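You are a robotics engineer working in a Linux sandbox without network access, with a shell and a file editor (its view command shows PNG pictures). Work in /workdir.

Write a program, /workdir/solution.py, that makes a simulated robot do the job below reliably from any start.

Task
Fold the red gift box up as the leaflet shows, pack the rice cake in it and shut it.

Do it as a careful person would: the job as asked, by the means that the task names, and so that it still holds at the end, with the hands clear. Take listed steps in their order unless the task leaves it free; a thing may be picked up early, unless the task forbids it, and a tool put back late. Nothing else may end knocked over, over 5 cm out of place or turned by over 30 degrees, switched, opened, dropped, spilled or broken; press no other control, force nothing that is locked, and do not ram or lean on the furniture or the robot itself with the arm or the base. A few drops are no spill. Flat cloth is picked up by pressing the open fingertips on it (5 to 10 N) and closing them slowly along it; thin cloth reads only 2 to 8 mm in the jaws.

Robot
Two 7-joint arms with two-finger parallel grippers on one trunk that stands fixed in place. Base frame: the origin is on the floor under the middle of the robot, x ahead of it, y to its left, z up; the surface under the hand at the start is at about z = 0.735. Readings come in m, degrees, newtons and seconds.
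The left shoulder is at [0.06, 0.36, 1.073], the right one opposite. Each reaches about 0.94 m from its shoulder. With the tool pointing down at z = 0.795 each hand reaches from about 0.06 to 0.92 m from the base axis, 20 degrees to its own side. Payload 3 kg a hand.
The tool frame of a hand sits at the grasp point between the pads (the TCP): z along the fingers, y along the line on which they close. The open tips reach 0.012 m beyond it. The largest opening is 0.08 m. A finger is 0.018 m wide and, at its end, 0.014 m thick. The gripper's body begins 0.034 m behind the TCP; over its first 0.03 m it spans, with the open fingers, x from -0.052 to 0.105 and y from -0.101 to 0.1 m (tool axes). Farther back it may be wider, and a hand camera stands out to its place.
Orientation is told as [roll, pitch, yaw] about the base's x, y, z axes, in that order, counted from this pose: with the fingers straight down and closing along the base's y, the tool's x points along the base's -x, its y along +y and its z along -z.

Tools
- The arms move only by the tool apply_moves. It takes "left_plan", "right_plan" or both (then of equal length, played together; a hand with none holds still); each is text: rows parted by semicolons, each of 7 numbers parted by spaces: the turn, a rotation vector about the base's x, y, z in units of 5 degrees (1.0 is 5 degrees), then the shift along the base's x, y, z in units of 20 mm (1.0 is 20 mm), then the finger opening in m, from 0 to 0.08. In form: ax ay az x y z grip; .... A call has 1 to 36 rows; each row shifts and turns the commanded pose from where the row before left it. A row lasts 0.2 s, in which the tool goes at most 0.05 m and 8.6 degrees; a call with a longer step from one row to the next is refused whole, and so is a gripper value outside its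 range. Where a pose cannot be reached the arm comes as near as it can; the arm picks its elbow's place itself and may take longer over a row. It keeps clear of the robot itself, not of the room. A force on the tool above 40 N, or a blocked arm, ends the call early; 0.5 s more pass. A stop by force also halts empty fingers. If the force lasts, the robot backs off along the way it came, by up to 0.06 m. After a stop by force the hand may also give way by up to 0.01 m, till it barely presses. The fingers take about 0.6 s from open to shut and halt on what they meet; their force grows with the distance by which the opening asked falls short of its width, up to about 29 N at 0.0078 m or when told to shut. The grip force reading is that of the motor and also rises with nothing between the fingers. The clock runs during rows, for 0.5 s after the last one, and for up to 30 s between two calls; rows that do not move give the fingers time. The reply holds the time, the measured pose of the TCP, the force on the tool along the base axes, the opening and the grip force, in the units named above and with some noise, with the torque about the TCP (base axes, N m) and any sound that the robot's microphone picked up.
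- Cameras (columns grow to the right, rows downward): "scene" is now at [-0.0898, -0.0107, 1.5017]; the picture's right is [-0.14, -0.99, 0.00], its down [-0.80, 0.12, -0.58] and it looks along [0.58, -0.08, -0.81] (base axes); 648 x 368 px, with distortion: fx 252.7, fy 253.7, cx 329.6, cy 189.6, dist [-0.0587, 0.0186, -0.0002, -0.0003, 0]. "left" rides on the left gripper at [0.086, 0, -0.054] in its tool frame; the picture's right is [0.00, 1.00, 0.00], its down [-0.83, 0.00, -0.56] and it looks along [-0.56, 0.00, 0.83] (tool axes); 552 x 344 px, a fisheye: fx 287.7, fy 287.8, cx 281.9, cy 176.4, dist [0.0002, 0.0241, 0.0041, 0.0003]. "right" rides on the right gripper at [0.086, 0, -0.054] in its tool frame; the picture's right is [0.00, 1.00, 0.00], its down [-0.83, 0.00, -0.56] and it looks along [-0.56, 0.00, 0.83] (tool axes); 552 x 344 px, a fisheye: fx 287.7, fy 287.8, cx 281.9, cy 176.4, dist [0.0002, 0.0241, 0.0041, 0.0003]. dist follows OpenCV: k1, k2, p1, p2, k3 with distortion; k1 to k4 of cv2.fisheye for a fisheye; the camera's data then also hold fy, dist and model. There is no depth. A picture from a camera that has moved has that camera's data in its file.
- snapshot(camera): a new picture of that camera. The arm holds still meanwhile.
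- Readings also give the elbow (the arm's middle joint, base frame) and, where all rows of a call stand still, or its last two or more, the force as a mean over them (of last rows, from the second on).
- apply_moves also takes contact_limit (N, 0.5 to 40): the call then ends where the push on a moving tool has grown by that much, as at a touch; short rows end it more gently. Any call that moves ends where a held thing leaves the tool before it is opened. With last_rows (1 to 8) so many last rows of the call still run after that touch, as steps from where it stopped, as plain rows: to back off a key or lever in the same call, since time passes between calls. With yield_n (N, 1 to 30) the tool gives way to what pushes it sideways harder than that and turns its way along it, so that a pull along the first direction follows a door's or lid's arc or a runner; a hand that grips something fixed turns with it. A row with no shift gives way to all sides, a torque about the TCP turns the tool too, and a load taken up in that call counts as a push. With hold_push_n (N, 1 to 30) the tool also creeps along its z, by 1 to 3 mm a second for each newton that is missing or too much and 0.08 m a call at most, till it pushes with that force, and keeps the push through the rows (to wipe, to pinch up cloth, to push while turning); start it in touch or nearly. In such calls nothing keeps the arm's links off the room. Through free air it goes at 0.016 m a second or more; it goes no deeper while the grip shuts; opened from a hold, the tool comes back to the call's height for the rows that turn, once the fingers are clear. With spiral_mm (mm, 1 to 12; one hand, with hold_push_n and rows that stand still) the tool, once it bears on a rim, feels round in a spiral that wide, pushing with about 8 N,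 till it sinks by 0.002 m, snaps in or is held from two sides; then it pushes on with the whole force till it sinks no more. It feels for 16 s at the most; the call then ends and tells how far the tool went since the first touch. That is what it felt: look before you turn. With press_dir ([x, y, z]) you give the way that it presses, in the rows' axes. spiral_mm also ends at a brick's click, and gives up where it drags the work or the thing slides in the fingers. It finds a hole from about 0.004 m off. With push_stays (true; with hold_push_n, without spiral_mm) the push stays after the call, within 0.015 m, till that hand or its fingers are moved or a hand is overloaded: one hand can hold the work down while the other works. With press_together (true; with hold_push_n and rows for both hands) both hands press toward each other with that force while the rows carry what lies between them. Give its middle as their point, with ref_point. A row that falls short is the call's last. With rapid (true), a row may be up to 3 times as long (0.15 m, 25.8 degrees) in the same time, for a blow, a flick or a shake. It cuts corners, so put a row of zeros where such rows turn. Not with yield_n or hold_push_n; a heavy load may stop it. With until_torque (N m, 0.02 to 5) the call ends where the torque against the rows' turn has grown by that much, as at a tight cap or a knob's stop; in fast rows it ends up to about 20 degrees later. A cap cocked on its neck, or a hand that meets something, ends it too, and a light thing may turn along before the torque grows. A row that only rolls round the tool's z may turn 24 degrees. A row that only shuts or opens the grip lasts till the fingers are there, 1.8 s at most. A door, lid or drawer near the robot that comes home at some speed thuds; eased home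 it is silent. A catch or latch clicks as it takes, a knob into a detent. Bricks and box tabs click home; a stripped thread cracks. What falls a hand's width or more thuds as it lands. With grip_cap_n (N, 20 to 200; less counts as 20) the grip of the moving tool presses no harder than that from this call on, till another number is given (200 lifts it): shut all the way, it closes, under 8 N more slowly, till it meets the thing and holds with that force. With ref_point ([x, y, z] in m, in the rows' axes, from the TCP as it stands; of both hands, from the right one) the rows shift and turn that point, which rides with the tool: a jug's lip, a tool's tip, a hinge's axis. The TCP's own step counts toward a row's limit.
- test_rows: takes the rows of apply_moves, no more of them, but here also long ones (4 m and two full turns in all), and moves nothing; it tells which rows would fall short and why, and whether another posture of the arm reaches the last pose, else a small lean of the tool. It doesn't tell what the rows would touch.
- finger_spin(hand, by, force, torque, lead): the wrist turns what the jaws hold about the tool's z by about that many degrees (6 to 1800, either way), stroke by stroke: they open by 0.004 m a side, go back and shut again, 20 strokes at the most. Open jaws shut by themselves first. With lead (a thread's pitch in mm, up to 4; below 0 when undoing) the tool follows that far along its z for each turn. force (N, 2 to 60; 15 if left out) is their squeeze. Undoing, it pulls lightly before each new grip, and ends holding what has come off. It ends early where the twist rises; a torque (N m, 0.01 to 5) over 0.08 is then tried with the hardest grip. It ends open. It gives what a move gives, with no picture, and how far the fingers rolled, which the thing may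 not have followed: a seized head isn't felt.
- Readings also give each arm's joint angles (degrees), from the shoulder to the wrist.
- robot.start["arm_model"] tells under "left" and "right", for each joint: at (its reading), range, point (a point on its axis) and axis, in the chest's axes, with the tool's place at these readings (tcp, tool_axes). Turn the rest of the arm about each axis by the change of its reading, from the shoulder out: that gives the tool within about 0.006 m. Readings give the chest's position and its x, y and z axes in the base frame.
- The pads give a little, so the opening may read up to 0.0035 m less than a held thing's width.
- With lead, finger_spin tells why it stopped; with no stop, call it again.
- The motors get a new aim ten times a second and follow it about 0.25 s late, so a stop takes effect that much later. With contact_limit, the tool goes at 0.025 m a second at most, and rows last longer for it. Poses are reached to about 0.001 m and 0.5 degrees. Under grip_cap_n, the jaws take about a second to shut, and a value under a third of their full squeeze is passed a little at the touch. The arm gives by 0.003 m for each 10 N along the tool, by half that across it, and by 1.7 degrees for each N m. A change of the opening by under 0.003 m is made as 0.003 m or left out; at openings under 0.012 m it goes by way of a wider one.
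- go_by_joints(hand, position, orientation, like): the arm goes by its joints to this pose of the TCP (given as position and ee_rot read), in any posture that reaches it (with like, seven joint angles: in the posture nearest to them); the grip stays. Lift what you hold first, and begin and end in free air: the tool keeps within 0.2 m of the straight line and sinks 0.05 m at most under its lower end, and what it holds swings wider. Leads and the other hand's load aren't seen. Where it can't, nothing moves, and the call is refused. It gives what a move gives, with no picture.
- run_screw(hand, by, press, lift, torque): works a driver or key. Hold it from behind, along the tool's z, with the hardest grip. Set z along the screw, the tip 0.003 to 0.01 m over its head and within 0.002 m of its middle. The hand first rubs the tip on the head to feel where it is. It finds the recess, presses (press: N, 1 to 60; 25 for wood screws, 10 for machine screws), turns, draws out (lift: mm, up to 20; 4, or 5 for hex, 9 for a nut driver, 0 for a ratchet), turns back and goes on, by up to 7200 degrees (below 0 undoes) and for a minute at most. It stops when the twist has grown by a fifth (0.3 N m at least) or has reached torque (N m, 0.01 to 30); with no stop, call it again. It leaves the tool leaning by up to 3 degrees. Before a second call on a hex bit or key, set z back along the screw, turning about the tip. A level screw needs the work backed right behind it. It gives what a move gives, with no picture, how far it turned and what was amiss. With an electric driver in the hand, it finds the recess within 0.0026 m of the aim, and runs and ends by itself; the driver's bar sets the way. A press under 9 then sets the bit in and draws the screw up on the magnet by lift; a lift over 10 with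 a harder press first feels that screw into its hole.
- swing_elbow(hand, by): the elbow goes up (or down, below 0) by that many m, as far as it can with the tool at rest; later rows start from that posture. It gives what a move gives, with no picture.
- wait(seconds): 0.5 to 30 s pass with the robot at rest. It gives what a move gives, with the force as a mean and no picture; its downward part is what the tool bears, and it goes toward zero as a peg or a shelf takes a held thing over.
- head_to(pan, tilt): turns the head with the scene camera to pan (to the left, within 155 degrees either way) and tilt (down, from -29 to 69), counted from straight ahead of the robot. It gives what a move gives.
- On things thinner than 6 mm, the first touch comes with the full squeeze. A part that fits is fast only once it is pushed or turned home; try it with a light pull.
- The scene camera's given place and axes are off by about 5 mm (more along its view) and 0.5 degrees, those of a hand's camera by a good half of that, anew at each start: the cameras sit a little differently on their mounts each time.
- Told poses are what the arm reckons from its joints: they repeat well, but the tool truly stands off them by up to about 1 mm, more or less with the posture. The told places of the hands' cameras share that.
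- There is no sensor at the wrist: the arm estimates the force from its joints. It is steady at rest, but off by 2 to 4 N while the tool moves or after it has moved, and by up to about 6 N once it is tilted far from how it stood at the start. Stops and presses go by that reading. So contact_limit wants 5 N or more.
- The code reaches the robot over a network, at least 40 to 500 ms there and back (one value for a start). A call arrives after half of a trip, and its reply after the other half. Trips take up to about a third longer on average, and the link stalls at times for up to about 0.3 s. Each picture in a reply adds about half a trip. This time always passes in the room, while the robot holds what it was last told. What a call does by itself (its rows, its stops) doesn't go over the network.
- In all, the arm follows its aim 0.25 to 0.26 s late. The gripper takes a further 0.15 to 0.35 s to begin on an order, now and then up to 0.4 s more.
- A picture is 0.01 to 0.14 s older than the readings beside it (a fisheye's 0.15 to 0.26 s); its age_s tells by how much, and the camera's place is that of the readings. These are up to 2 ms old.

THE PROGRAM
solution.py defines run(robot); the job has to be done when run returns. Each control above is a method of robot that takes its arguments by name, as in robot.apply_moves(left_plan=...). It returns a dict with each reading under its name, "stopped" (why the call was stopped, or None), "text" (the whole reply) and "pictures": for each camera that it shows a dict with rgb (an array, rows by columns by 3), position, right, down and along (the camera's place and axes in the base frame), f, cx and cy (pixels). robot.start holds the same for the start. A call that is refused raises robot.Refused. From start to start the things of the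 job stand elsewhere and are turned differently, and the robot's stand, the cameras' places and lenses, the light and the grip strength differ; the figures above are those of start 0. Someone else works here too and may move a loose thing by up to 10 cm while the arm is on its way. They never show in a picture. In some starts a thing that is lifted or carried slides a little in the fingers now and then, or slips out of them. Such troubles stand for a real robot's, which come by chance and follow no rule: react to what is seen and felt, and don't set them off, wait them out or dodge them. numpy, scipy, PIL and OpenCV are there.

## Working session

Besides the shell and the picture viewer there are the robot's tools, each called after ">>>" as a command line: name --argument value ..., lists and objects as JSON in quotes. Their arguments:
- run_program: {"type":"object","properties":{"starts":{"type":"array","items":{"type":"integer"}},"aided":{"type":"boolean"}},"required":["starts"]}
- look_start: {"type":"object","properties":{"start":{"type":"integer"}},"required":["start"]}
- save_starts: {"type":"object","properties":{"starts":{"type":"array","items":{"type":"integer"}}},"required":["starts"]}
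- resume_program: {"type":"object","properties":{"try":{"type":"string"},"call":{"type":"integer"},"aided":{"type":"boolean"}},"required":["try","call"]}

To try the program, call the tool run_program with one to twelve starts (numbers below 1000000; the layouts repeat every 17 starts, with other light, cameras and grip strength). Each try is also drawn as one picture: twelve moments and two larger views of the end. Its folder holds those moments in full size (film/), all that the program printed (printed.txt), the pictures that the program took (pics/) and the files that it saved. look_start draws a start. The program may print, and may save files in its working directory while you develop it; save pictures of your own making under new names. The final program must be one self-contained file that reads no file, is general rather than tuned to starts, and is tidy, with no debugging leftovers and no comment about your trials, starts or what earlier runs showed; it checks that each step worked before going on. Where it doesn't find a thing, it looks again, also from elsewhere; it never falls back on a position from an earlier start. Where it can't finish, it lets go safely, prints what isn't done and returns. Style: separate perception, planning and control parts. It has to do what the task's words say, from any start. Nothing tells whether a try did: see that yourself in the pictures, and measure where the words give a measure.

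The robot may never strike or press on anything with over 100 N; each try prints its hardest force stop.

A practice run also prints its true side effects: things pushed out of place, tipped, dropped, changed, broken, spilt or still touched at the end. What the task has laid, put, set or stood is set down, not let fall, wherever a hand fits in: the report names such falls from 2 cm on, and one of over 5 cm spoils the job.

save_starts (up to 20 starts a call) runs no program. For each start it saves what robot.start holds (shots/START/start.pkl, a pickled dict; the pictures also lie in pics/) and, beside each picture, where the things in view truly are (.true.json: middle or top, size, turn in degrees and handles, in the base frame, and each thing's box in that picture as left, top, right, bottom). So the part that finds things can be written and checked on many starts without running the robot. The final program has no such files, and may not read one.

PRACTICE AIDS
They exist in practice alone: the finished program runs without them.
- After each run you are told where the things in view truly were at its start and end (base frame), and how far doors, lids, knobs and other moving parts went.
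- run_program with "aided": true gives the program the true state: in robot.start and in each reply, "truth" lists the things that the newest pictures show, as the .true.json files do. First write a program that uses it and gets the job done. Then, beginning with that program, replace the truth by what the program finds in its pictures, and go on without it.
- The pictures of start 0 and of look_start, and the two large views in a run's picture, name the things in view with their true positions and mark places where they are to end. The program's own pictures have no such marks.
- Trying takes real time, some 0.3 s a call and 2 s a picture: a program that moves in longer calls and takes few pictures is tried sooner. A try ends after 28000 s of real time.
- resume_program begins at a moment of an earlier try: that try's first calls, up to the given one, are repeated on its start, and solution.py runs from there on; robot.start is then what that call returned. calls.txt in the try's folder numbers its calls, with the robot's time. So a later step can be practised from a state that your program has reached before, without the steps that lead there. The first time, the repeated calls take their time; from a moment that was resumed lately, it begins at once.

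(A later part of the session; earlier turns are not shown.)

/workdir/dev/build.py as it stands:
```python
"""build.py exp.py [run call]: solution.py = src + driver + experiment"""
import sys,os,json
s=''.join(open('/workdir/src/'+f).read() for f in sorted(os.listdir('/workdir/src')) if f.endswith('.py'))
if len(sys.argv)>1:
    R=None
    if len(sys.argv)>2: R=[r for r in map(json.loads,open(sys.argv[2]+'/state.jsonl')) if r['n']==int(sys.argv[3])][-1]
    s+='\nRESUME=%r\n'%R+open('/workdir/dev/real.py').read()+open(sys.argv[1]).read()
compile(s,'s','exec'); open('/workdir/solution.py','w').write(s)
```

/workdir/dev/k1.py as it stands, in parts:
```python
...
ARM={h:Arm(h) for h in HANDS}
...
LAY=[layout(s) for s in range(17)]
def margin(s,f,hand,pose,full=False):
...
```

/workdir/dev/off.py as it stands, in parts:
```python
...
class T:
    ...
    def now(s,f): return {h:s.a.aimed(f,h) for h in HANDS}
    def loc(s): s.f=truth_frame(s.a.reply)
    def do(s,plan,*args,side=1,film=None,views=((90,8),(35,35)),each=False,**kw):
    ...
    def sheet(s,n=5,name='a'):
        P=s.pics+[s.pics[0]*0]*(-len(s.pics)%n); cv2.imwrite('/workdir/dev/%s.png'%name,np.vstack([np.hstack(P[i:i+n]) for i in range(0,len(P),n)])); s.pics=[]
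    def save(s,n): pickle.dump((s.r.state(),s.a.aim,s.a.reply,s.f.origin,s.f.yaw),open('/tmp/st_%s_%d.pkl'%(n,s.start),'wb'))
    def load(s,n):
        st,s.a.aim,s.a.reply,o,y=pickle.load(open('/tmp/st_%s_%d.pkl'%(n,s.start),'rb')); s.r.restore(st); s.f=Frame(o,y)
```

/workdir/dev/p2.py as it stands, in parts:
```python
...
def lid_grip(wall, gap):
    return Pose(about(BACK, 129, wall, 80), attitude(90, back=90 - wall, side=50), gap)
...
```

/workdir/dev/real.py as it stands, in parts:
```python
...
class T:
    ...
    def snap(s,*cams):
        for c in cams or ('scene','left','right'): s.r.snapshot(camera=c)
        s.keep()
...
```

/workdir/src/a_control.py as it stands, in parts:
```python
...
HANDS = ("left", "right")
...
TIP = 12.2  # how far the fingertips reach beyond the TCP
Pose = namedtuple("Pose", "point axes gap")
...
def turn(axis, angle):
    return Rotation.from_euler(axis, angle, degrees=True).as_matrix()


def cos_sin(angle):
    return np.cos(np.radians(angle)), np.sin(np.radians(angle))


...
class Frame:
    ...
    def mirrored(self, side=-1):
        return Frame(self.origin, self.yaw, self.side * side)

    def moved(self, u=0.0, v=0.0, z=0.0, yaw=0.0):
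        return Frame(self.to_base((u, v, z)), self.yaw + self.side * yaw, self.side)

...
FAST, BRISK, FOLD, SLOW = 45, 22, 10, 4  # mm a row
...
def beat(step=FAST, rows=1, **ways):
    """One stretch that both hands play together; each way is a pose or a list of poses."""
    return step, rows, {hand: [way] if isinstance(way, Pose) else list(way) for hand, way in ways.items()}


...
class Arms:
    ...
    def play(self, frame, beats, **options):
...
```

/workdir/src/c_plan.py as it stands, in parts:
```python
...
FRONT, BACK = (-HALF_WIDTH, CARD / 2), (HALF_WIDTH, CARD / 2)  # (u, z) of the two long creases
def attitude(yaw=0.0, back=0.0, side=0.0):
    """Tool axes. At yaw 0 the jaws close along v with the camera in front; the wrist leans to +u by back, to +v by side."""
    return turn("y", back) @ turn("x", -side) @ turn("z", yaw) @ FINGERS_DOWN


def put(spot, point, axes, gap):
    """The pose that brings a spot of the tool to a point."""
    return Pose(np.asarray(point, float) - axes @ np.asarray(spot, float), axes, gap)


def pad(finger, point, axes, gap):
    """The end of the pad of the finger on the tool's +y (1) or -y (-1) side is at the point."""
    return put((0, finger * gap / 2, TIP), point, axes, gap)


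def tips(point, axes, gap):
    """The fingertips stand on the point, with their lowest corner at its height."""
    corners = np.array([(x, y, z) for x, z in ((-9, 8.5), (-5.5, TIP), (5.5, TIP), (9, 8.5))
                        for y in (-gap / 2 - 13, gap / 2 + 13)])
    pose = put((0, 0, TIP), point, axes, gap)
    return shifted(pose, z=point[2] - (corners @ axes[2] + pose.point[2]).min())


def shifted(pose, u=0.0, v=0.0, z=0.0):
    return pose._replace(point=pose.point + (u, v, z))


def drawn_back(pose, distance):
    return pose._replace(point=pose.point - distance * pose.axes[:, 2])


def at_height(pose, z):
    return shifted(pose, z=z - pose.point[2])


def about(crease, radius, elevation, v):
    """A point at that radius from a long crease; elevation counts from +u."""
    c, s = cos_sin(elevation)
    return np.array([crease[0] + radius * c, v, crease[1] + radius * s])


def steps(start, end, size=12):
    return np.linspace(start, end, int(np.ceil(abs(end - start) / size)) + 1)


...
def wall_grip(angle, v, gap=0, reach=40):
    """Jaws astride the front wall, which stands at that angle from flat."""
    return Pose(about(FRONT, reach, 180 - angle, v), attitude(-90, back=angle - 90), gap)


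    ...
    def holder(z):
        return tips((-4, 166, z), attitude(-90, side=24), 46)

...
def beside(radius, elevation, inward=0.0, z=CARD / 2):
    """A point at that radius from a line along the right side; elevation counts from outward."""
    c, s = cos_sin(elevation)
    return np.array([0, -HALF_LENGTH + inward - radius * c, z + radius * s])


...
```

```bash
cd /workdir
cat >> dev/p2.py <<'E'
def rail(front,v,z,gap,pitch,lean):
    pose=pad(-1,(0,v,z),attitude(90,back=-pitch,side=lean),gap)
    return shifted(pose,u=front-(pose.point+pose.axes@(0,gap/2,TIP))[0])
def rail_roll(now):
    rise=[rail(-88,*(beside(r,a)[1:]-(9,0)),76,np.interp(a,(26,80),(12,30)),-15) for r,a in zip(np.linspace(104,96,7),np.linspace(24,88,7))]
    return [beat(right=[at_height(now['right'],130),shifted(rise[0],v=-35,z=70),shifted(rise[0],v=-25)]),beat(BRISK,right=rise),
      beat(FOLD,right=[rail(-88,-92,92,76,30,-15),rail(-88,-84,83,76,30,-15)]),
      beat(FOLD,right=rail(-50,-84,83,76,30,-15)),
      beat(FOLD,right=[rail(-50,-68,76,76,30,-15),rail(-50,-55,63,76,30,-10)]),
      beat(FOLD,right=[rail(-50,-53,50,58,25,-5),rail(-50,-53,36,40,20,0),rail(-50,-56,26,24,15,4)],rows=5),
      beat(FOLD,right=[rail(-50,-70,23,14,10,4)],rows=2),
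      beat(SLOW,right=[rail(-50,-77,22,14,10,4)]),
      beat(SLOW,right=[rail(-50,-77,16,14,10,4)]),
      beat(2,right=[rail(-50,-83,15,14,10,4)]),beat()]
def pinch_rail():
    return [beat(right=rail(-51,-80,20,6,6,0)),beat(right=rail(-51,-80,20,6,6,0)._replace(gap=0))]
E
cat > dev/o1.py <<'E'
exec(open('/workdir/dev/off.py').read())
exec(open('/workdir/dev/p2.py').read())
t=T(int(sys.argv[1]))
V=((0,25),(-90,12))
t.load('sides2'); t.do(swing_lid,30,side=-1)
t.do(rail_roll,side=-1,each=True,film=1,views=V)
t.do(pinch_rail,side=-1); t.save('rail')
t.do(let_go_lid,side=-1); t.loc()
t.do(roll2,film=1,views=V); t.do(leave); t.save('body')
t.sheet(6)
E
time python3 dev/o1.py 1 | sed 's/Lid\/Rtip[+-]=[0-9]* //g; s/Rtip[+-]\/rw=[0-9]* //g' | cut -c1-280
```

```text
swing_lid t=87 d[-8.  1.] y-0.4 t1 | F=60 B=81 Lid=8 lfe=61 lbe=73 lw=-4 lo=39 rfe=67 rbe=69 ro=33 | lbe/lo=1 rbe/ro=2
rail_roll.0 t=90 d[-8.  1.] y-0.4 t1 | F=61 B=81 Lid=8 lfe=60 lbe=74 lw=-4 lo=39 rfe=67 rbe=71 ro=34 | lbe/lo=1 rbe/ro=2
rail_roll.1 t=92 d[-9.  0.] y0.2 t1 | F=59 B=81 Lid=7 lfe=85 lbe=88 lw=-4 lo=83 lt=8 li=5 rfe=67 rbe=72 ro=35 | !q5l=1 Lshank+/li=1 Ltip+/li=2 lbe/lo=1 lfe/lo=1 rbe/ro=1
rail_roll.2 t=94 d[-9. -0.] y0.2 t1 | F=59 B=81 Lid=8 lfe=90 lbe=90 lw=-4 lo=91 lt=31 li=12 rfe=67 rbe=72 ro=36 | !q5l=1 Ltip+/li=5 lbe/lo=2 lfe/lo=1 rbe/ro=1
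rail_roll.3 t=95 d[0. 0.] y-2.1 t0 | F=81 B=85 Lid=5 lfe=90 lbe=90 lw=-4 lo=91 lt=31 li=11 rfe=67 rbe=73 ro=28 | F/Ltip-=4 Ltip+/li=4 lbe/lo=2 lfe/lo=2 rbe/ro=5
rail_roll.4 t=97 d[0. 0.] y-1.7 t0 | F=78 B=86 Lid=4 lfe=90 lbe=90 lw=-4 lo=90 lt=77 li=12 rfe=67 rbe=75 ro=28 | F/Ltip-=5 Ltip+/li=5 lbe/lo=2 lfe/lo=2 rbe/ro=4
rail_roll.5 t=99 d[0. 2.] y-1.3 t1 | F=83 B=87 Lid=3 lfe=89 lbe=89 lw=-4 lo=88 lt=98 li=40 rfe=69 rbe=76 ro=26 | !q6l=1 !reachl=14 F/Ltip-=5 Ltip+/li=5 lbe/lo=1 lfe/li=7 lfe/lo=2 lfe/lt=2 rbe/ro=6 rfe/ro=2
rail_roll.6 t=100 d[-0.  4.] y-1.4 t1 | F=83 B=86 Lid=3 lfe=89 lbe=89 lw=-4 lo=88 lt=97 li=58 rfe=70 rbe=76 ro=29 | !q6l=1 !reachl=16 F/Ltip-=2 Ltip+/li=3 lbe/li=2 lbe/lo=1 lfe/li=4 lfe/lo=2 lfe/lt=1 rbe/ro=2 rfe/ro=1
rail_roll.7 t=101 d[-1.  5.] y-1.4 t1 | F=82 B=86 Lid=4 lfe=89 lbe=89 lw=-4 lo=88 lt=96 li=67 rfe=71 rbe=77 ro=31 | !q6l=1 !reachl=12 Ltip+/li=3 lbe/li=2 lbe/lo=1 lfe/li=3 lfe/lo=2 lfe/lt=2 rbe/ro=2 rfe/ro=1
rail_roll.8 t=102 d[-0.  4.] y-1.9 t1 | F=82 B=86 Lid=4 lfe=89 lbe=89 lw=-4 lo=88 lt=96 li=68 rfe=71 rbe=77 ro=33 | !q6l=1 !reachl=7 F/Lbody=5 Ltip+/li=3 lbe/li=1 lbe/lo=1 lfe/li=2 lfe/lo=2 lfe/lt=2 rbe/ro=1 rfe/ro=1
rail_roll.9 t=104 d[0. 4.] y-2.2 t1 | F=81 B=85 Lid=4 lfe=89 lbe=89 lw=-4 lo=89 lt=95 li=76 rfe=71 rbe=77 ro=35 | !q6l=1 !reachl=5 F/Lbody=5 Ltip+/li=3 lbe/li=2 lbe/lo=1 lfe/li=3 lfe/lo=2 lfe/lt=2 rbe/ro=1 rfe/ro=0
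rail_roll.10 t=105 d[0. 4.] y-2.2 t1 | F=81 B=85 Lid=4 lfe=89 lbe=89 lw=-4 lo=89 lt=95 li=76 rfe=71 rbe=77 ro=35 | !q6l=1 !reachl=4 F/Lbody=4 Ltip+/li=3 lbe/li=1 lbe/lo=1 lfe/li=2 lfe/lo=2 lfe/lt=2 rbe/ro=1
pinch_rail t=106 d[-2.  5.] y-1.2 t1 | F=83 B=86 Lid=4 lfe=89 lbe=89 lw=-4 lo=88 lt=93 li=75 rfe=74 rbe=77 ro=34 | !q6l=1 !reachl=3 F/Lbody=2 F/Ltip+=32 F/Ltip-=33 Ltip+/li=4 lbe/li=3 lbe/lo=1 lfe/li=4 lfe/lo=3 lfe/lt=2 rbe/ro=2 rfe/ro=1
let_go_lid t=108 d[-0.  7.] y0.0 t1 | F=83 B=83 lfe=89 lbe=89 lw=-4 lo=88 lt=93 li=74 rfe=74 rbe=75 ro=36 | !q6l=1 !reachl=5 F/Ltip+=33 F/Ltip-=33 Ltip+/li=3 lbe/li=2 lbe/lo=2 lfe/li=2 lfe/lo=2 rbe/ro=2 rfe/ro=1
roll2 t=118 d[0. 1.] y0.1 t1 | F=83 B=78 lfe=89 lbe=89 lw=-4 lo=88 lt=92 li=74 rfe=89 rbe=89 ro=90 rt=90 ri=90 | !Lblack/Rbody=8 !arms=-97 !q6l=1 !reachl=5 F/Ltip+=33 F/Ltip-=32 Ltip+/li=3 Rbody/rt=10 Rshank+/ri=5 Rtip+/ri=4 Rtip-/ro=3 lbe/li=2 lbe/lo=2 lbe/lt=1 lfe/li=2 lfe/lo=2
leave t=120 d[0. 1.] y0.1 t2 | F=82 B=78 lfe=89 lbe=89 lw=-4 lo=88 lt=92 li=74 rfe=89 rbe=89 ro=90 rt=90 ri=90 | !arms=-96 !q6l=1 !reachl=5 F/Ltip+=32 F/Ltip-=32 Ltip+/li=3 Rbody/rt=0 lbe/li=2 lbe/lo=2 lbe/lt=1 lfe/li=1 lfe/lo=2 rbe/ro=1 rbe/rt=1 rfe/ro=1
real	0m8.129s
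user	0m7.651s
sys	0m0.205s
```

View /workdir/dev/a.png

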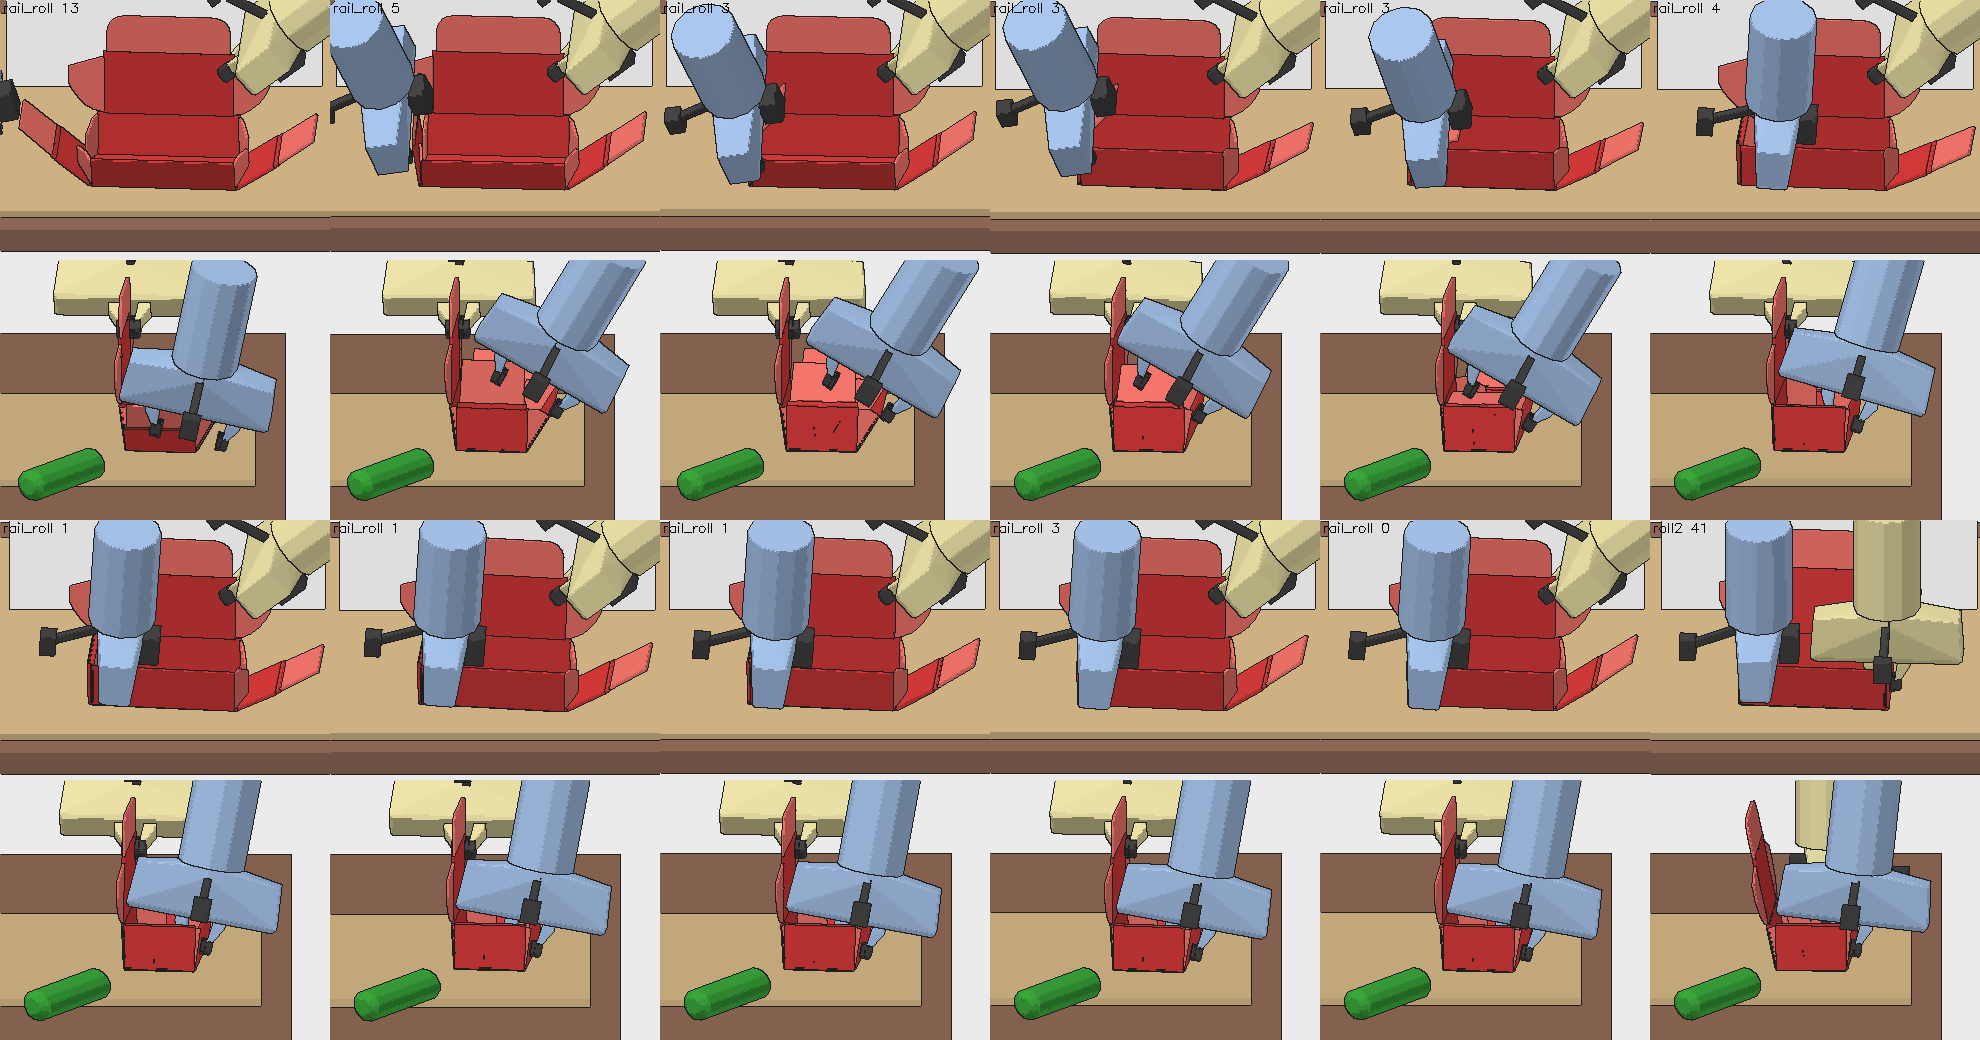

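```bash
cd /workdir; cat dev/k1.py dev/kin.py dev/s1.py
```

```text
exec(open('/workdir/dev/off.py').read())
import json
from kin import Arm
ARM={h:Arm(h) for h in HANDS}
def layout(s):
    th={}
    for c in ('scene','left','right'):
        for t in json.load(open('/workdir/shots/%d/pics/000_%s.true.json'%(s,c)))['things']: th[t['name']]=t
    b=th['red gift box']; f=Frame((b['centre'][0]*1000,b['centre'][1]*1000,744),b['yaw']+90); ck=th['rice cake']
    D=pickle.load(open('/workdir/shots/%d/start.pkl'%s,'rb'))
    return f,f.from_base(np.array(ck['centre'])*1000),ck['yaw']-f.yaw,{h:np.radians(D[h+'_joint angles']) for h in HANDS},D
LAY=[layout(s) for s in range(17)]
def margin(s,f,hand,pose,full=False):
    h=f.hand(hand); a=ARM[h]; P=f.pose_to_base(pose); q=LAY[s][3][h].copy()
    p0,R0,_,_=a.fk(q); A=Pose(p0*1000,R0,0)
    for k in range(1,21):
        m=blend(A,P,min(1,k/10)); p,R=m.point/1000,m.axes
        _,_,Pj,Ax=a.fk(q); J=np.vstack([np.cross(Ax,p-Pj).T,Ax.T]); nv=np.linalg.svd(J)[2][-1]
        x=(q-a.rng.mean(1))/(np.ptp(a.rng,axis=1)/2); g=-np.sign(x)*np.abs(x)**7*0.5; g[2]-=0.05*q[2]
        q,e=a.ik(p,R,np.clip(q+nv*np.clip(nv@g,-.1,.1),*a.rng.T),20)
    mg=np.degrees(np.minimum(q-a.rng[:,0],a.rng[:,1]-q))
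    if full: return np.degrees(q)
    return ('-%.0f'%(e*1000) if e>1e-3 else '%.0f'%mg.min())+'q%d'%(mg.argmin()+1)
if __name__=='__main__':
  for s,(f,c,y,q,D) in enumerate(LAY):
    print(s,f.origin[:2],'%.0f'%f.yaw,'cake',c[:2],'%.0f'%((y+90)%180-90),' | '.join(' '.join(margin(s,f.moved(u=du).mirrored(),'left',wall_grip(a,45,reach=32)) for a in (62,78,88)) for du in (5,60,120)))
import numpy as np, pickle
from scipy.spatial.transform import Rotation as Rot
D=pickle.load(open('/workdir/shots/1/start.pkl','rb'))
CH=np.array(D['chest position'])
class Arm:
    def __init__(s,h):
        m=D['arm_model'][h]; s.h=h
        s.at=np.radians(m['at']); s.rng=np.radians(m['range']); s.pt=np.array(m['point'])+CH
        s.ax=np.array(m['axis']); s.ax/=np.linalg.norm(s.ax,axis=1)[:,None]
        s.tcp=np.array(m['tcp'])+CH; s.Rt=np.array(m['tool_axes']).T
    def fk(s,q):
        R=np.eye(3);t=np.zeros(3);P=[];A=[]
        for i in range(7):
            P.append(R@s.pt[i]+t);A.append(R@s.ax[i])
            a=s.ax[i];d=q[i]-s.at[i];K=np.array([[0,-a[2],a[1]],[a[2],0,-a[0]],[-a[1],a[0],0]])
            Ri=np.eye(3)+np.sin(d)*K+(1-np.cos(d))*K@K
            t=R@(s.pt[i]-Ri@s.pt[i])+t;R=R@Ri
        return R@s.tcp+t,R@s.Rt,np.array(P),np.array(A)
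    def ik(s,p,R,q,it=60):
        q=q.copy()
        for _ in range(it):
            pp,RR,P,A=s.fk(q)
            e=np.r_[p-pp,0.3*Rot.from_matrix(R@RR.T).as_rotvec()]
            if np.linalg.norm(e)<1e-5: break
            J=np.vstack([np.cross(A,pp-P).T,0.3*A.T])
            dq=J.T@np.linalg.solve(J@J.T+1e-5*np.eye(6),e)
            q=np.clip(q+dq*min(1,0.2/np.abs(dq).max()),s.rng[:,0],s.rng[:,1])
        return q,np.linalg.norm(e)
if __name__=='__main__':
    np.set_printoptions(precision=0,suppress=True,linewidth=200)
    R0=np.diag([-1.,1,-1]);a=Arm('right')
    ry=lambda d:Rot.from_euler('y',d,degrees=True).as_matrix()
    rz=lambda d:Rot.from_euler('z',d,degrees=True).as_matrix()
    for p in [(0.33,-0.11,0.76),(0.27,-0.25,0.76),(0.42,-0.2,0.76)]:
        q,_=a.ik(np.array(p),rz(90)@R0,a.at)
        print(p)
        for t in range(0,61,15):
            q,e=a.ik(np.array(p),ry(-t)@rz(90)@R0,q);print('  ',t,np.degrees(q),round(e,4))
exec(open('/workdir/dev/off.py').read())
from model import HAND,finger,panels
from scipy.spatial import ConvexHull
def cloud(v):
    v=np.array(v,float); P=[v]
    for t in ConvexHull(v).simplices:
        n=int(max(np.linalg.norm(v[t]-v[np.roll(t,1)],axis=1))/7)+1
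        w=np.array([(i,j,n-i-j) for i in range(n+1) for j in range(n+1-i)])/n; P.append(w@v[t])
    P=np.vstack(P); return P[np.unique((P//5).astype(int),axis=0,return_index=True)[1]]
def hand(gap):
    parts=dict(HAND)
    for s in (1,-1):
        for k,v in finger(s).items(): parts[k+str(s)]=np.array(v)+[0,s*gap/2,0]
    C={k:cloud(v) for k,v in parts.items()}; return np.vstack(list(C.values())),np.concatenate([[k]*len(v) for k,v in C.items()])
def halfw(r): return np.interp(r,[0,58,62,70,90,102,124,141,200,201],[100,100,95,112,130,136,136,90,85,0])
res=[]
for gap in (0,76):
  H,N=hand(gap)
  for yaw in range(-40,181,20):
    for back in (-20,0,15,30,45):
      for side in (-45,-30,-15,0,15):
        A=attitude(yaw,back,side); Q=H@A.T
        best=None
        for z in range(0,75,8):
          if (Q[:,2]+z).min()<5: continue
          for v in range(-200,0,10):
            P=Q+[0,v,z]; sc=[]
            for B in (72,90):
                c,s=cos_sin(B); 
                # u offset at which each point meets the plane
                r=(P[:,2]-1.4)/s; du=P[:,0]-r*c; ins=np.abs(P[:,1])<halfw(r)
                low=ins&(r<62)&(r>36)&(np.abs(P[:,1])<88); high=ins&(r>=66)
                if not low.any(): sc.append(-99); break
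                d0=du[low].min(); k=np.where(low)[0][du[low].argmin()]
                sc.append(np.degrees(((du[high]-d0)/(r[high]-59)).min()) if high.any() else 30)
            if best is None or min(sc)>best[0]: best=(min(sc),gap,yaw,back,side,v,z,N[k] if min(sc)>-99 else '')
        if best and best[0]>0: res.append(best)
for r in sorted(res,key=lambda r:abs(r[3])+abs(r[4])+abs(r[2])/4)[:45]: print('%.0f'%r[0],r[1:])
```

```bash
cd /workdir; cat > dev/k2.py <<'E'
exec(open('/workdir/dev/k1.py').read().split("if __name__")[0]); exec(open('/workdir/dev/p2.py').read())
print(np.degrees(ARM['left'].rng).T)
for s,(f,c,y,q,D) in enumerate(LAY):
    g=f.moved(u=5).mirrored()
    P=[rail(-88,-190,50,76,10,-15),rail(-88,-110,97,76,30,-15),rail(-88,-110,97,76,30,0),rail(-88,-84,83,76,30,0),rail(-88,-84,83,76,22,0),rail(-50,-55,63,76,30,0)]
    print(s,f.origin[:2],'%.0f'%f.yaw,' '.join(str(margin(s,g,'right',p,True)[4:6]) for p in P),'|',margin(s,g,'left',lid_grip(58,0)),margin(s,g,'left',lid_grip(90,0)),'cake',c[:2],'%.0f'%((y+90)%180-90))
E
python3 dev/k2.py
```

```text
[[-164.  -99. -164.    6. -164.  -33. -209.]
 [ 164.   99.  164.  174.  164.  179.  119.]]
0 [ 386. -192.] 1 [-26. -12.] [-105.   17.] [-71.  30.] [-70.  31.] [-56.  27.] [-68.  30.] | 48q4 22q4 cake [107. 272.] -4
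1 [425. -85.] -1 [ 57. -18.] [-130.   16.] [-91.  24.] [-90.  25.] [-73.  19.] [-88.  24.] | 47q7 29q4 cake [133. 314.] 51
2 [370. -21.] 0 [126.   9.] [ -9. -33.] [-99.  23.] [-98.  26.] [-85.  18.] [-99.  26.] | 46q4 24q4 cake [176. 274.] 41
3 [ 409. -230.] 2 [-39.  -7.] [-95.  15.] [-65.  32.] [-64.  33.] [-51.  30.] [-62.  32.] | 53q7 28q4 cake [150. 254.] -36
4 [ 376. -140.] 4 [-12. -18.] [-110.   20.] [-75.  31.] [-75.  32.] [-62.  26.] [-74.  31.] | 48q4 22q4 cake [129. 268.] -15
5 [ 464. -135.] 2 [-20. -10.] [-117.   13.] [-79.  25.] [-78.  26.] [-61.  23.] [-75.  26.] | 46q7 36q4 cake [151. 271.] 9
6 [ 434. -140.] -1 [ -1. -11.] [-120.   13.] [-81.  24.] [-79.  25.] [-62.  21.] [-77.  24.] | 49q7 29q4 cake [107. 237.] 60
7 [ 617. -108.] 47 [-55.   9.] [-63.  37.] [-45.  53.] [-44.  54.] [-37.  49.] [-44.  53.] | -117q2 36q2 cake [135. 191.] 4
8 [ 432. -186.] -3 [-16.  -8.] [-113.   11.] [-75.  25.] [-74.  26.] [-57.  23.] [-70.  25.] | 51q7 28q4 cake [ 31. 401.] 21
9 [ 431. -131.] -1 [  4. -12.] [-122.   13.] [-83.  24.] [-81.  25.] [-64.  21.] [-78.  24.] | 49q7 29q4 cake [121. 243.] -52
10 [ 385. -126.] 1 [ 17. -17.] [-118.   19.] [-81.  29.] [-81.  30.] [-67.  24.] [-80.  29.] | 47q4 22q4 cake [130. 233.] 13
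11 [ 421. -139.] 1 [-17. -13.] [-117.   14.] [-79.  26.] [-77.  27.] [-62.  22.] [-75.  26.] | 50q7 28q4 cake [181. 254.] 63
12 [ 437. -170.] 2 [-19. -10.] [-109.   14.] [-74.  28.] [-73.  29.] [-58.  26.] [-70.  28.] | 50q7 32q4 cake [ 54. 349.] -4
13 [ 420. -109.] 1 [ 27. -15.] [-122.   17.] [-85.  26.] [-84.  28.] [-68.  22.] [-83.  27.] | 48q7 28q4 cake [108. 231.] 87
14 [383. -75.] 1 [124.   5.] [-128.   18.] [-89.  26.] [-88.  27.] [-74.  20.] [-88.  27.] | 48q4 23q4 cake [170. 253.] 18
15 [ 364. -133.] 2 [-23. -19.] [-114.   19.] [-77.  29.] [-77.  30.] [-63.  24.] [-77.  29.] | 44q4 19q4 cake [151. 240.] -52
16 [476. -72.] 3 [ 44. -12.] [-127.   15.] [-89.  24.] [-88.  25.] [-70.  20.] [-86.  25.] | 43q7 41q4 cake [161. 308.] -36
```

```bash
cd /workdir; cat >> dev/p2.py <<'E'
def roller(u,v,z,gap,tilt,yaw=-90):
    return pad(1,(u,v,z),turn('z',yaw)@attitude(side=-tilt),gap)
def astride(front,v,z,gap,tilt):
    return roller(front+gap*cos_sin(tilt)[0],v,z,gap,tilt)
def rail_roll(now):
    rise=[astride(-88,*(beside(r,a)[1:]-(9,0)),76,30) for r,a in zip(np.linspace(122,96,7),np.linspace(28,88,7))]
    return [beat(right=[at_height(now['right'],130),shifted(rise[0],v=-25,z=70),shifted(rise[0],v=-15)]),beat(BRISK,right=rise),
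      beat(FOLD,right=[astride(-88,-92,90,76,30),astride(-88,-84,81,76,30)]),
      beat(FOLD,right=astride(-47,-84,81,76,30)),
      beat(FOLD,right=[astride(-47,-68,75,76,30),astride(-48,-55,63,76,30)]),
      beat(FOLD,right=[astride(-49,-53,50,58,26),astride(-50,-54,36,42,22)],rows=4),
      beat(right=[roller(-12,-55,35,70,12,-75),roller(-15,-58,32,70,6,-40)]),
      beat(right=[roller(-15,-60,28,56,0,0)])]
def latch(u):
    def jaws(z, gap):
        return put((0, 0, TIP), (u,-94.9,z), attitude(), gap)
    return [beat(FOLD, right=jaws(21, 24), rows=3),
            beat(right=jaws(21, 8.5)), beat(3, right=jaws(13, 8.5)), beat(), beat(right=jaws(17, 8.5))]
def take_front2(now,angle,v):
    grip = wall_grip(angle, v, 30, reach=32)
    return [beat(left=[at_height(now["left"], 110), drawn_back(grip, 60)]), beat(BRISK, left=grip), beat(left=grip._replace(gap=0))]
def roll3(u):
    def pusher(point, side):
        return put((0, 26 + 13, TIP), point+(u,0,0), attitude(side=side), 52)
    def jaws(inward, z, side, gap):
        return put((0, 0, TIP), beside(0, 0, inward, z)+(u,0,0), attitude(side=side), gap)
    rise = [pusher(beside(104, a), -15) for a in steps(26, 88)]
    over = [pusher(beside(np.interp(a, (90, 180), (44, 52)), a, 3.4, 62), -15) for a in steps(100, 180, 20)]
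    return [beat(right=[shifted(rise[0], v=-35, z=90), shifted(rise[0], v=-30)]), beat(BRISK, right=rise),
            beat(FOLD, right=over),
            beat(FOLD, right=[jaws(17, 38, -10, 52), jaws(14, 22, 0, 52)])]
E
cat > dev/o1.py <<'E'
exec(open('/workdir/dev/off.py').read())
exec(open('/workdir/dev/p2.py').read())
t=T(int(sys.argv[1]))
V=((0,25),(-90,12))
t.load('sides2'); t.do(swing_lid,30,side=-1)
t.do(rail_roll,side=-1,each=True,film=1,views=V)
t.do(latch,-15,side=-1,film=1,views=V); t.do(leave,side=-1); t.save('rail')
t.do(take_front2,85,76,film=1,views=V)
t.do(let_go_lid,side=-1); t.loc()
t.do(roll3,-15,each=True); t.do(latch,-15,film=1,views=V); t.do(leave); t.save('body')
t.sheet(6)
E
time python3 dev/o1.py 1 | sed 's/Lid\/Rtip[+-]=[0-9]* //g; s/Rtip[+-]\/rw=[0-9]* //g' | cut -c1-280
```

```text
swing_lid t=87 d[-8.  1.] y-0.4 t1 | F=60 B=81 Lid=8 lfe=61 lbe=73 lw=-4 lo=39 rfe=67 rbe=69 ro=33 | lbe/lo=1 rbe/ro=2
rail_roll.0 t=90 d[-8.  1.] y-0.4 t1 | F=61 B=81 Lid=8 lfe=60 lbe=74 lw=-4 lo=39 rfe=67 rbe=71 ro=34 | !q5l=1 lbe/lo=1 rbe/ro=2
rail_roll.1 t=92 d[-8.  0.] y-0.3 t1 | F=59 B=81 Lid=7 lfe=85 lbe=88 lw=-4 lo=84 lt=8 li=5 rfe=67 rbe=72 ro=35 | !q5l=1 Lshank-/li=13 Ltip-/li=8 lbe/lo=1 lfe/lo=1 rbe/ro=2
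rail_roll.2 t=94 d[-8.  0.] y-0.2 t1 | F=59 B=82 Lid=7 lfe=90 lbe=90 lw=-4 lo=91 lt=37 li=11 rfe=67 rbe=72 ro=35 | Ltip-/li=5 lbe/lo=2 lfe/lo=1 rbe/ro=1
rail_roll.3 t=95 d[1. 0.] y-2.1 t0 | F=83 B=86 Lid=5 lfe=90 lbe=90 lw=-4 lo=91 lt=37 li=10 rfe=68 rbe=73 ro=26 | F/Ltip+=4 Ltip-/li=4 lbe/lo=2 lfe/lo=2 rbe/ro=5 rfe/ro=1
rail_roll.4 t=97 d[1. 0.] y-1.6 t0 | F=79 B=87 Lid=4 lfe=90 lbe=90 lw=-4 lo=90 lt=76 li=12 rfe=68 rbe=75 ro=26 | F/Ltip+=5 Ltip-/li=5 lbe/lo=3 lfe/lo=3 rbe/ro=5 rfe/ro=1
rail_roll.5 t=99 d[1. 2.] y-1.4 t1 | F=84 B=87 Lid=3 lfe=89 lbe=89 lw=-4 lo=88 lt=99 li=28 rfe=69 rbe=76 ro=26 | F/Ltip+=5 Ltip-/li=4 lbe/lo=1 lfe/li=6 lfe/lo=2 lfe/lt=2 rbe/ro=6 rfe/ro=2
rail_roll.6 t=101 d[-2.  2.] y-0.8 t1 | F=82 B=85 Lid=4 lfe=88 lbe=89 lw=-4 lo=88 lt=97 li=36 rfe=71 rbe=76 ro=32 | !q6l=1 !reachl=8 Ltip-/li=4 lbe/lo=1 lfe/li=5 lfe/lo=2 lfe/lt=2 rbe/ro=2 rfe/ro=2
rail_roll.7 t=103 d[-3.  2.] y-0.8 t1 | F=81 B=85 Lid=4 lfe=88 lbe=89 lw=-4 lo=88 lt=95 li=40 rfe=72 rbe=77 ro=34 | !q6l=1 !reachl=53 Ltip-/li=3 lbe/li=0 lbe/lo=1 lfe/li=4 lfe/lo=2 lfe/lt=2 rbe/ro=1 rfe/ro=1
latch t=105 d[-3.  0.] y-0.4 t1 | F=77 B=85 Lid=4 lfe=89 lbe=89 lw=-4 lo=90 lt=90 li=91 rfe=70 rbe=77 ro=35 | !q5l=1 !reachl=49 Lbody/lt=8 Ltip+/lo=9 Ltip-/li=8 floor/li=6 lbe/li=2 lbe/lo=1 lfe/li=4 lfe/lo=2 lfe/lt=4 rbe/ro=2
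leave t=107 d[-3.  1.] y-0.4 t1 | F=76 B=85 Lid=4 lfe=89 lbe=89 lw=-4 lo=90 lt=90 li=90 rfe=69 rbe=77 ro=36 | !q5l=1 !reachl=99 lbe/lo=1 lfe/lo=1 lfe/lt=2 rbe/ro=1
take_front2 t=111 d[-4. -0.] y-0.2 t1 | F=65 B=85 Lid=5 lfe=89 lbe=89 lw=-4 lo=90 lt=90 li=90 rfe=68 rbe=77 ro=37 | !q5l=1 !q6l=1 !reachl=90 F/Ltip-=42 Lbody/Lid=29 Lbody/lw=4 lbe/lo=1 lfe/lo=1 lfe/lt=3 rbe/ro=1 TROUBLE stopped in row 14: force on the tool passed its limit (left 
let_go_lid t=112 d[-5. -1.] y-1.0 t0 | F=63 B=80 lfe=89 lbe=89 lw=-4 lo=89 lt=90 li=90 rfe=68 rbe=72 ro=38 | !q6l=1 !reachl=25 F/Ltip-=2 lbe/lo=1 lfe/lo=1 rbe/ro=1
roll3.0 t=116 d[ 0. -0.] y-0.0 t0 | F=63 B=76 lfe=89 lbe=89 lw=-4 lo=89 lt=90 li=90 rfe=68 rbe=68 ro=39 | !q6l=1 !reachl=25 F/Ltip-=1 lbe/lo=1 lbe/lt=1 lfe/lo=1
roll3.1 t=118 d[ 5. 29.] y1.2 t2 | F=62 B=72 lfe=89 lbe=89 lw=-4 lo=89 lt=90 li=90 rfe=77 rbe=80 ro=68 rt=6 ri=3 | !arms=-20 !q6l=1 !reachl=25 F/Ltip-=3 Rshank+/ri=3 Rtip+/ri=1 lbe/lo=1 lbe/lt=2 lfe/lo=1 rbe/ro=1 rfe/ro=1
roll3.2 t=121 d[ 20. 129.] y-3.8 t0 | F=61 B=69 lfe=89 lbe=89 lw=-4 lo=89 lt=90 li=90 rfe=70 rbe=64 ro=32 | !arms=-85 !q6l=1 !reachl=25 F/Ltip-=2 Rshank+/ri=1 Rtip+/ri=2 lbe/lo=1 lfe/lo=1 rbe/ro=1 rfe/ro=1
roll3.3 t=122 d[ 19. 124.] y-3.8 t19 | F=61 B=69 lfe=89 lbe=89 lw=-4 lo=89 lt=90 li=90 rfe=69 rbe=63 ro=31 | !arms=-99 !q6l=1 !reachl=25 Rtip+/ri=1 lbe/lo=1 lfe/lo=1
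latch t=125 d[ 18. 122.] y-3.1 t20 | F=62 B=68 lfe=89 lbe=89 lw=-4 lo=89 lt=90 li=90 rfe=68 rbe=62 ro=27 | !arms=-62 !q6l=1 !reachl=25 Rtip+/ri=1 lbe/lo=1 lfe/lo=1
leave t=126 d[ 18. 129.] y-2.9 t0 | F=62 B=68 lfe=89 lbe=89 lw=-4 lo=89 lt=90 li=90 rfe=68 rbe=62 ro=39 | !arms=-69 !q6l=1 !reachl=25 Rtip+/ri=0 lbe/lo=1 lfe/lo=1
real	0m9.150s
user	0m8.767s
sys	0m0.240s
```

View /workdir/dev/a.png

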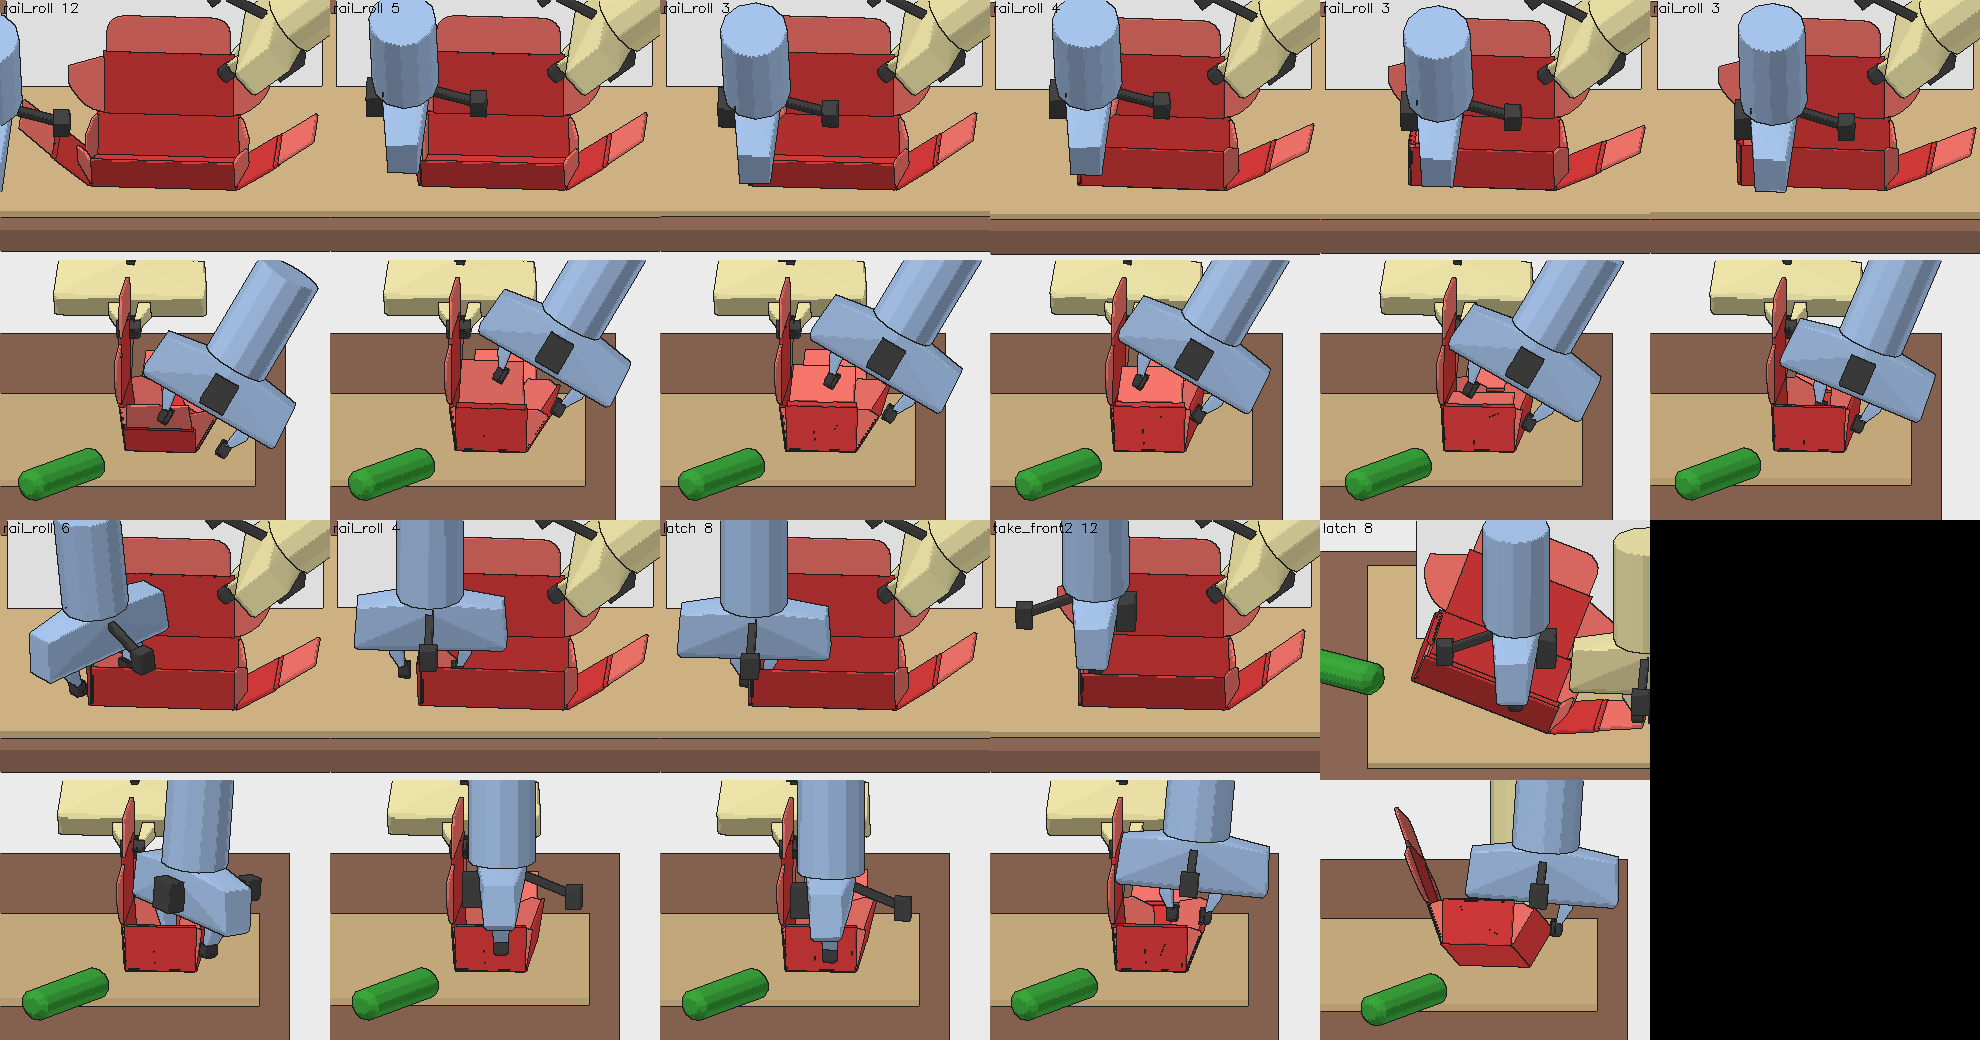

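```bash
cd /workdir; python3 - <<'E'
import json
for l in open('runs/018_start1/log.jsonl'):
    r=json.loads(l)
    if r['call']=='apply_moves' and r['n'] in(1,2,3,6,11,13,18,22,23,26,31,32,37,38,40): print(r['n'],[round(x) for x in r['left_joint angles']],[round(x,2) for x in r['left_elbow']],[round(x) for x in r['right_joint angles']],[round(x,2) for x in r['right_elbow']])
E
cat > dev/r4.py <<'E'
def script(t):
    def show(n):
        R=t.r.last; print(n,'t=%.1f'%R['time_s'],*[str(np.array(R[h+'_joint angles']))+str(np.array(R[h+'_elbow'])*100) for h in HANDS],' '.join(t.r.notes)); t.r.notes=[]
    show('start')
    f=t.f.moved(u=5,z=50)
    def go(n,**k):
        try: t.a.play(f,[beat(**k)])
        except Trouble as e: print('TROUBLE',e)
        show(n)
    go('over',left=tips((0,170,90),attitude(),40),right=tips((0,-170,90),attitude(),40))
    for h in HANDS: t.r.swing_elbow(hand=h,by=-0.12); show('swing')
    go('scoop',left=tips((0,238,12),attitude(side=27),40),right=tips((0,-238,12),attitude(side=-27),40))
    go('up',left=tips((0,130,100),attitude(side=27),40),right=tips((0,-130,100),attitude(side=-27),40))
    go('rail',left=tips((-60,110,60),attitude(90,back=-30),40),right=Pose(about(BACK,129,60,-80),attitude(-90,back=30,side=-50),40))
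    go('latch',left=tips((-15,95,20),attitude(),40))
    t.snap('scene')
E
python3 dev/build.py dev/r4.py
```

```text
1 [24, 38, 8, 114, -33, 20, -31] [0.29, 0.24, 1.27] [13, 30, 2, 132, -29, 8, -47] [0.28, -0.31, 1.31]
2 [75, 27, -10, 135, -82, 24, 53] [0.13, 0.16, 1.32] [14, 30, 7, 127, 10, 51, 14] [0.28, -0.3, 1.3]
3 [68, 12, -9, 139, -67, 27, 28] [0.13, 0.23, 1.37] [14, 30, 7, 127, 10, 51, 14] [0.28, -0.3, 1.3]
6 [70, 26, -15, 132, -77, 20, 39] [0.15, 0.17, 1.32] [15, 25, 8, 138, 12, 45, 14] [0.26, -0.3, 1.33]
11 [-10, 36, 27, 146, -68, -9, -13] [0.31, 0.37, 1.29] [19, 50, 6, 83, 3, 63, 24] [0.34, -0.25, 1.21]
13 [-11, 36, 28, 146, -68, -8, -13] [0.31, 0.37, 1.28] [28, 1, 18, 150, 19, 43, 33] [0.12, -0.3, 1.39]
18 [19, 28, 35, 141, -100, 35, 49] [0.24, 0.25, 1.32] [9, -19, 0, 158, 0, 41, 12] [0.03, -0.36, 1.4]
22 [17, 30, 32, 136, -100, 33, 44] [0.26, 0.26, 1.31] [9, -19, 0, 158, 0, 41, 12] [0.03, -0.36, 1.4]
23 [17, 30, 32, 136, -100, 34, 44] [0.26, 0.26, 1.31] [27, 19, 1, 148, -2, 13, -12] [0.22, -0.28, 1.34]
26 [17, 30, 32, 136, -100, 33, 44] [0.26, 0.26, 1.31] [32, 16, 0, 154, 0, 10, 70] [0.2, -0.27, 1.36]
31 [15, 28, 33, 138, -105, 30, 49] [0.25, 0.26, 1.32] [15, 14, -6, 154, 79, 28, -63] [0.21, -0.33, 1.36]
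32 [17, 30, 32, 136, -100, 33, 44] [0.26, 0.26, 1.31] [26, 2, 4, 153, 69, 24, -31] [0.14, -0.31, 1.39]
37 [2, 35, 42, 133, -59, 29, -2] [0.29, 0.3, 1.29] [20, 0, 1, 160, 44, 20, -17] [0.14, -0.33, 1.39]
38 [2, 35, 42, 133, -59, 29, -2] [0.29, 0.3, 1.29] [27, 12, 5, 152, 58, 13, -22] [0.19, -0.29, 1.36]
40 [1, 36, 42, 133, -59, 29, -2] [0.29, 0.3, 1.29] [47, 18, -15, 153, 25, 11, 11] [0.19, -0.25, 1.35]
```

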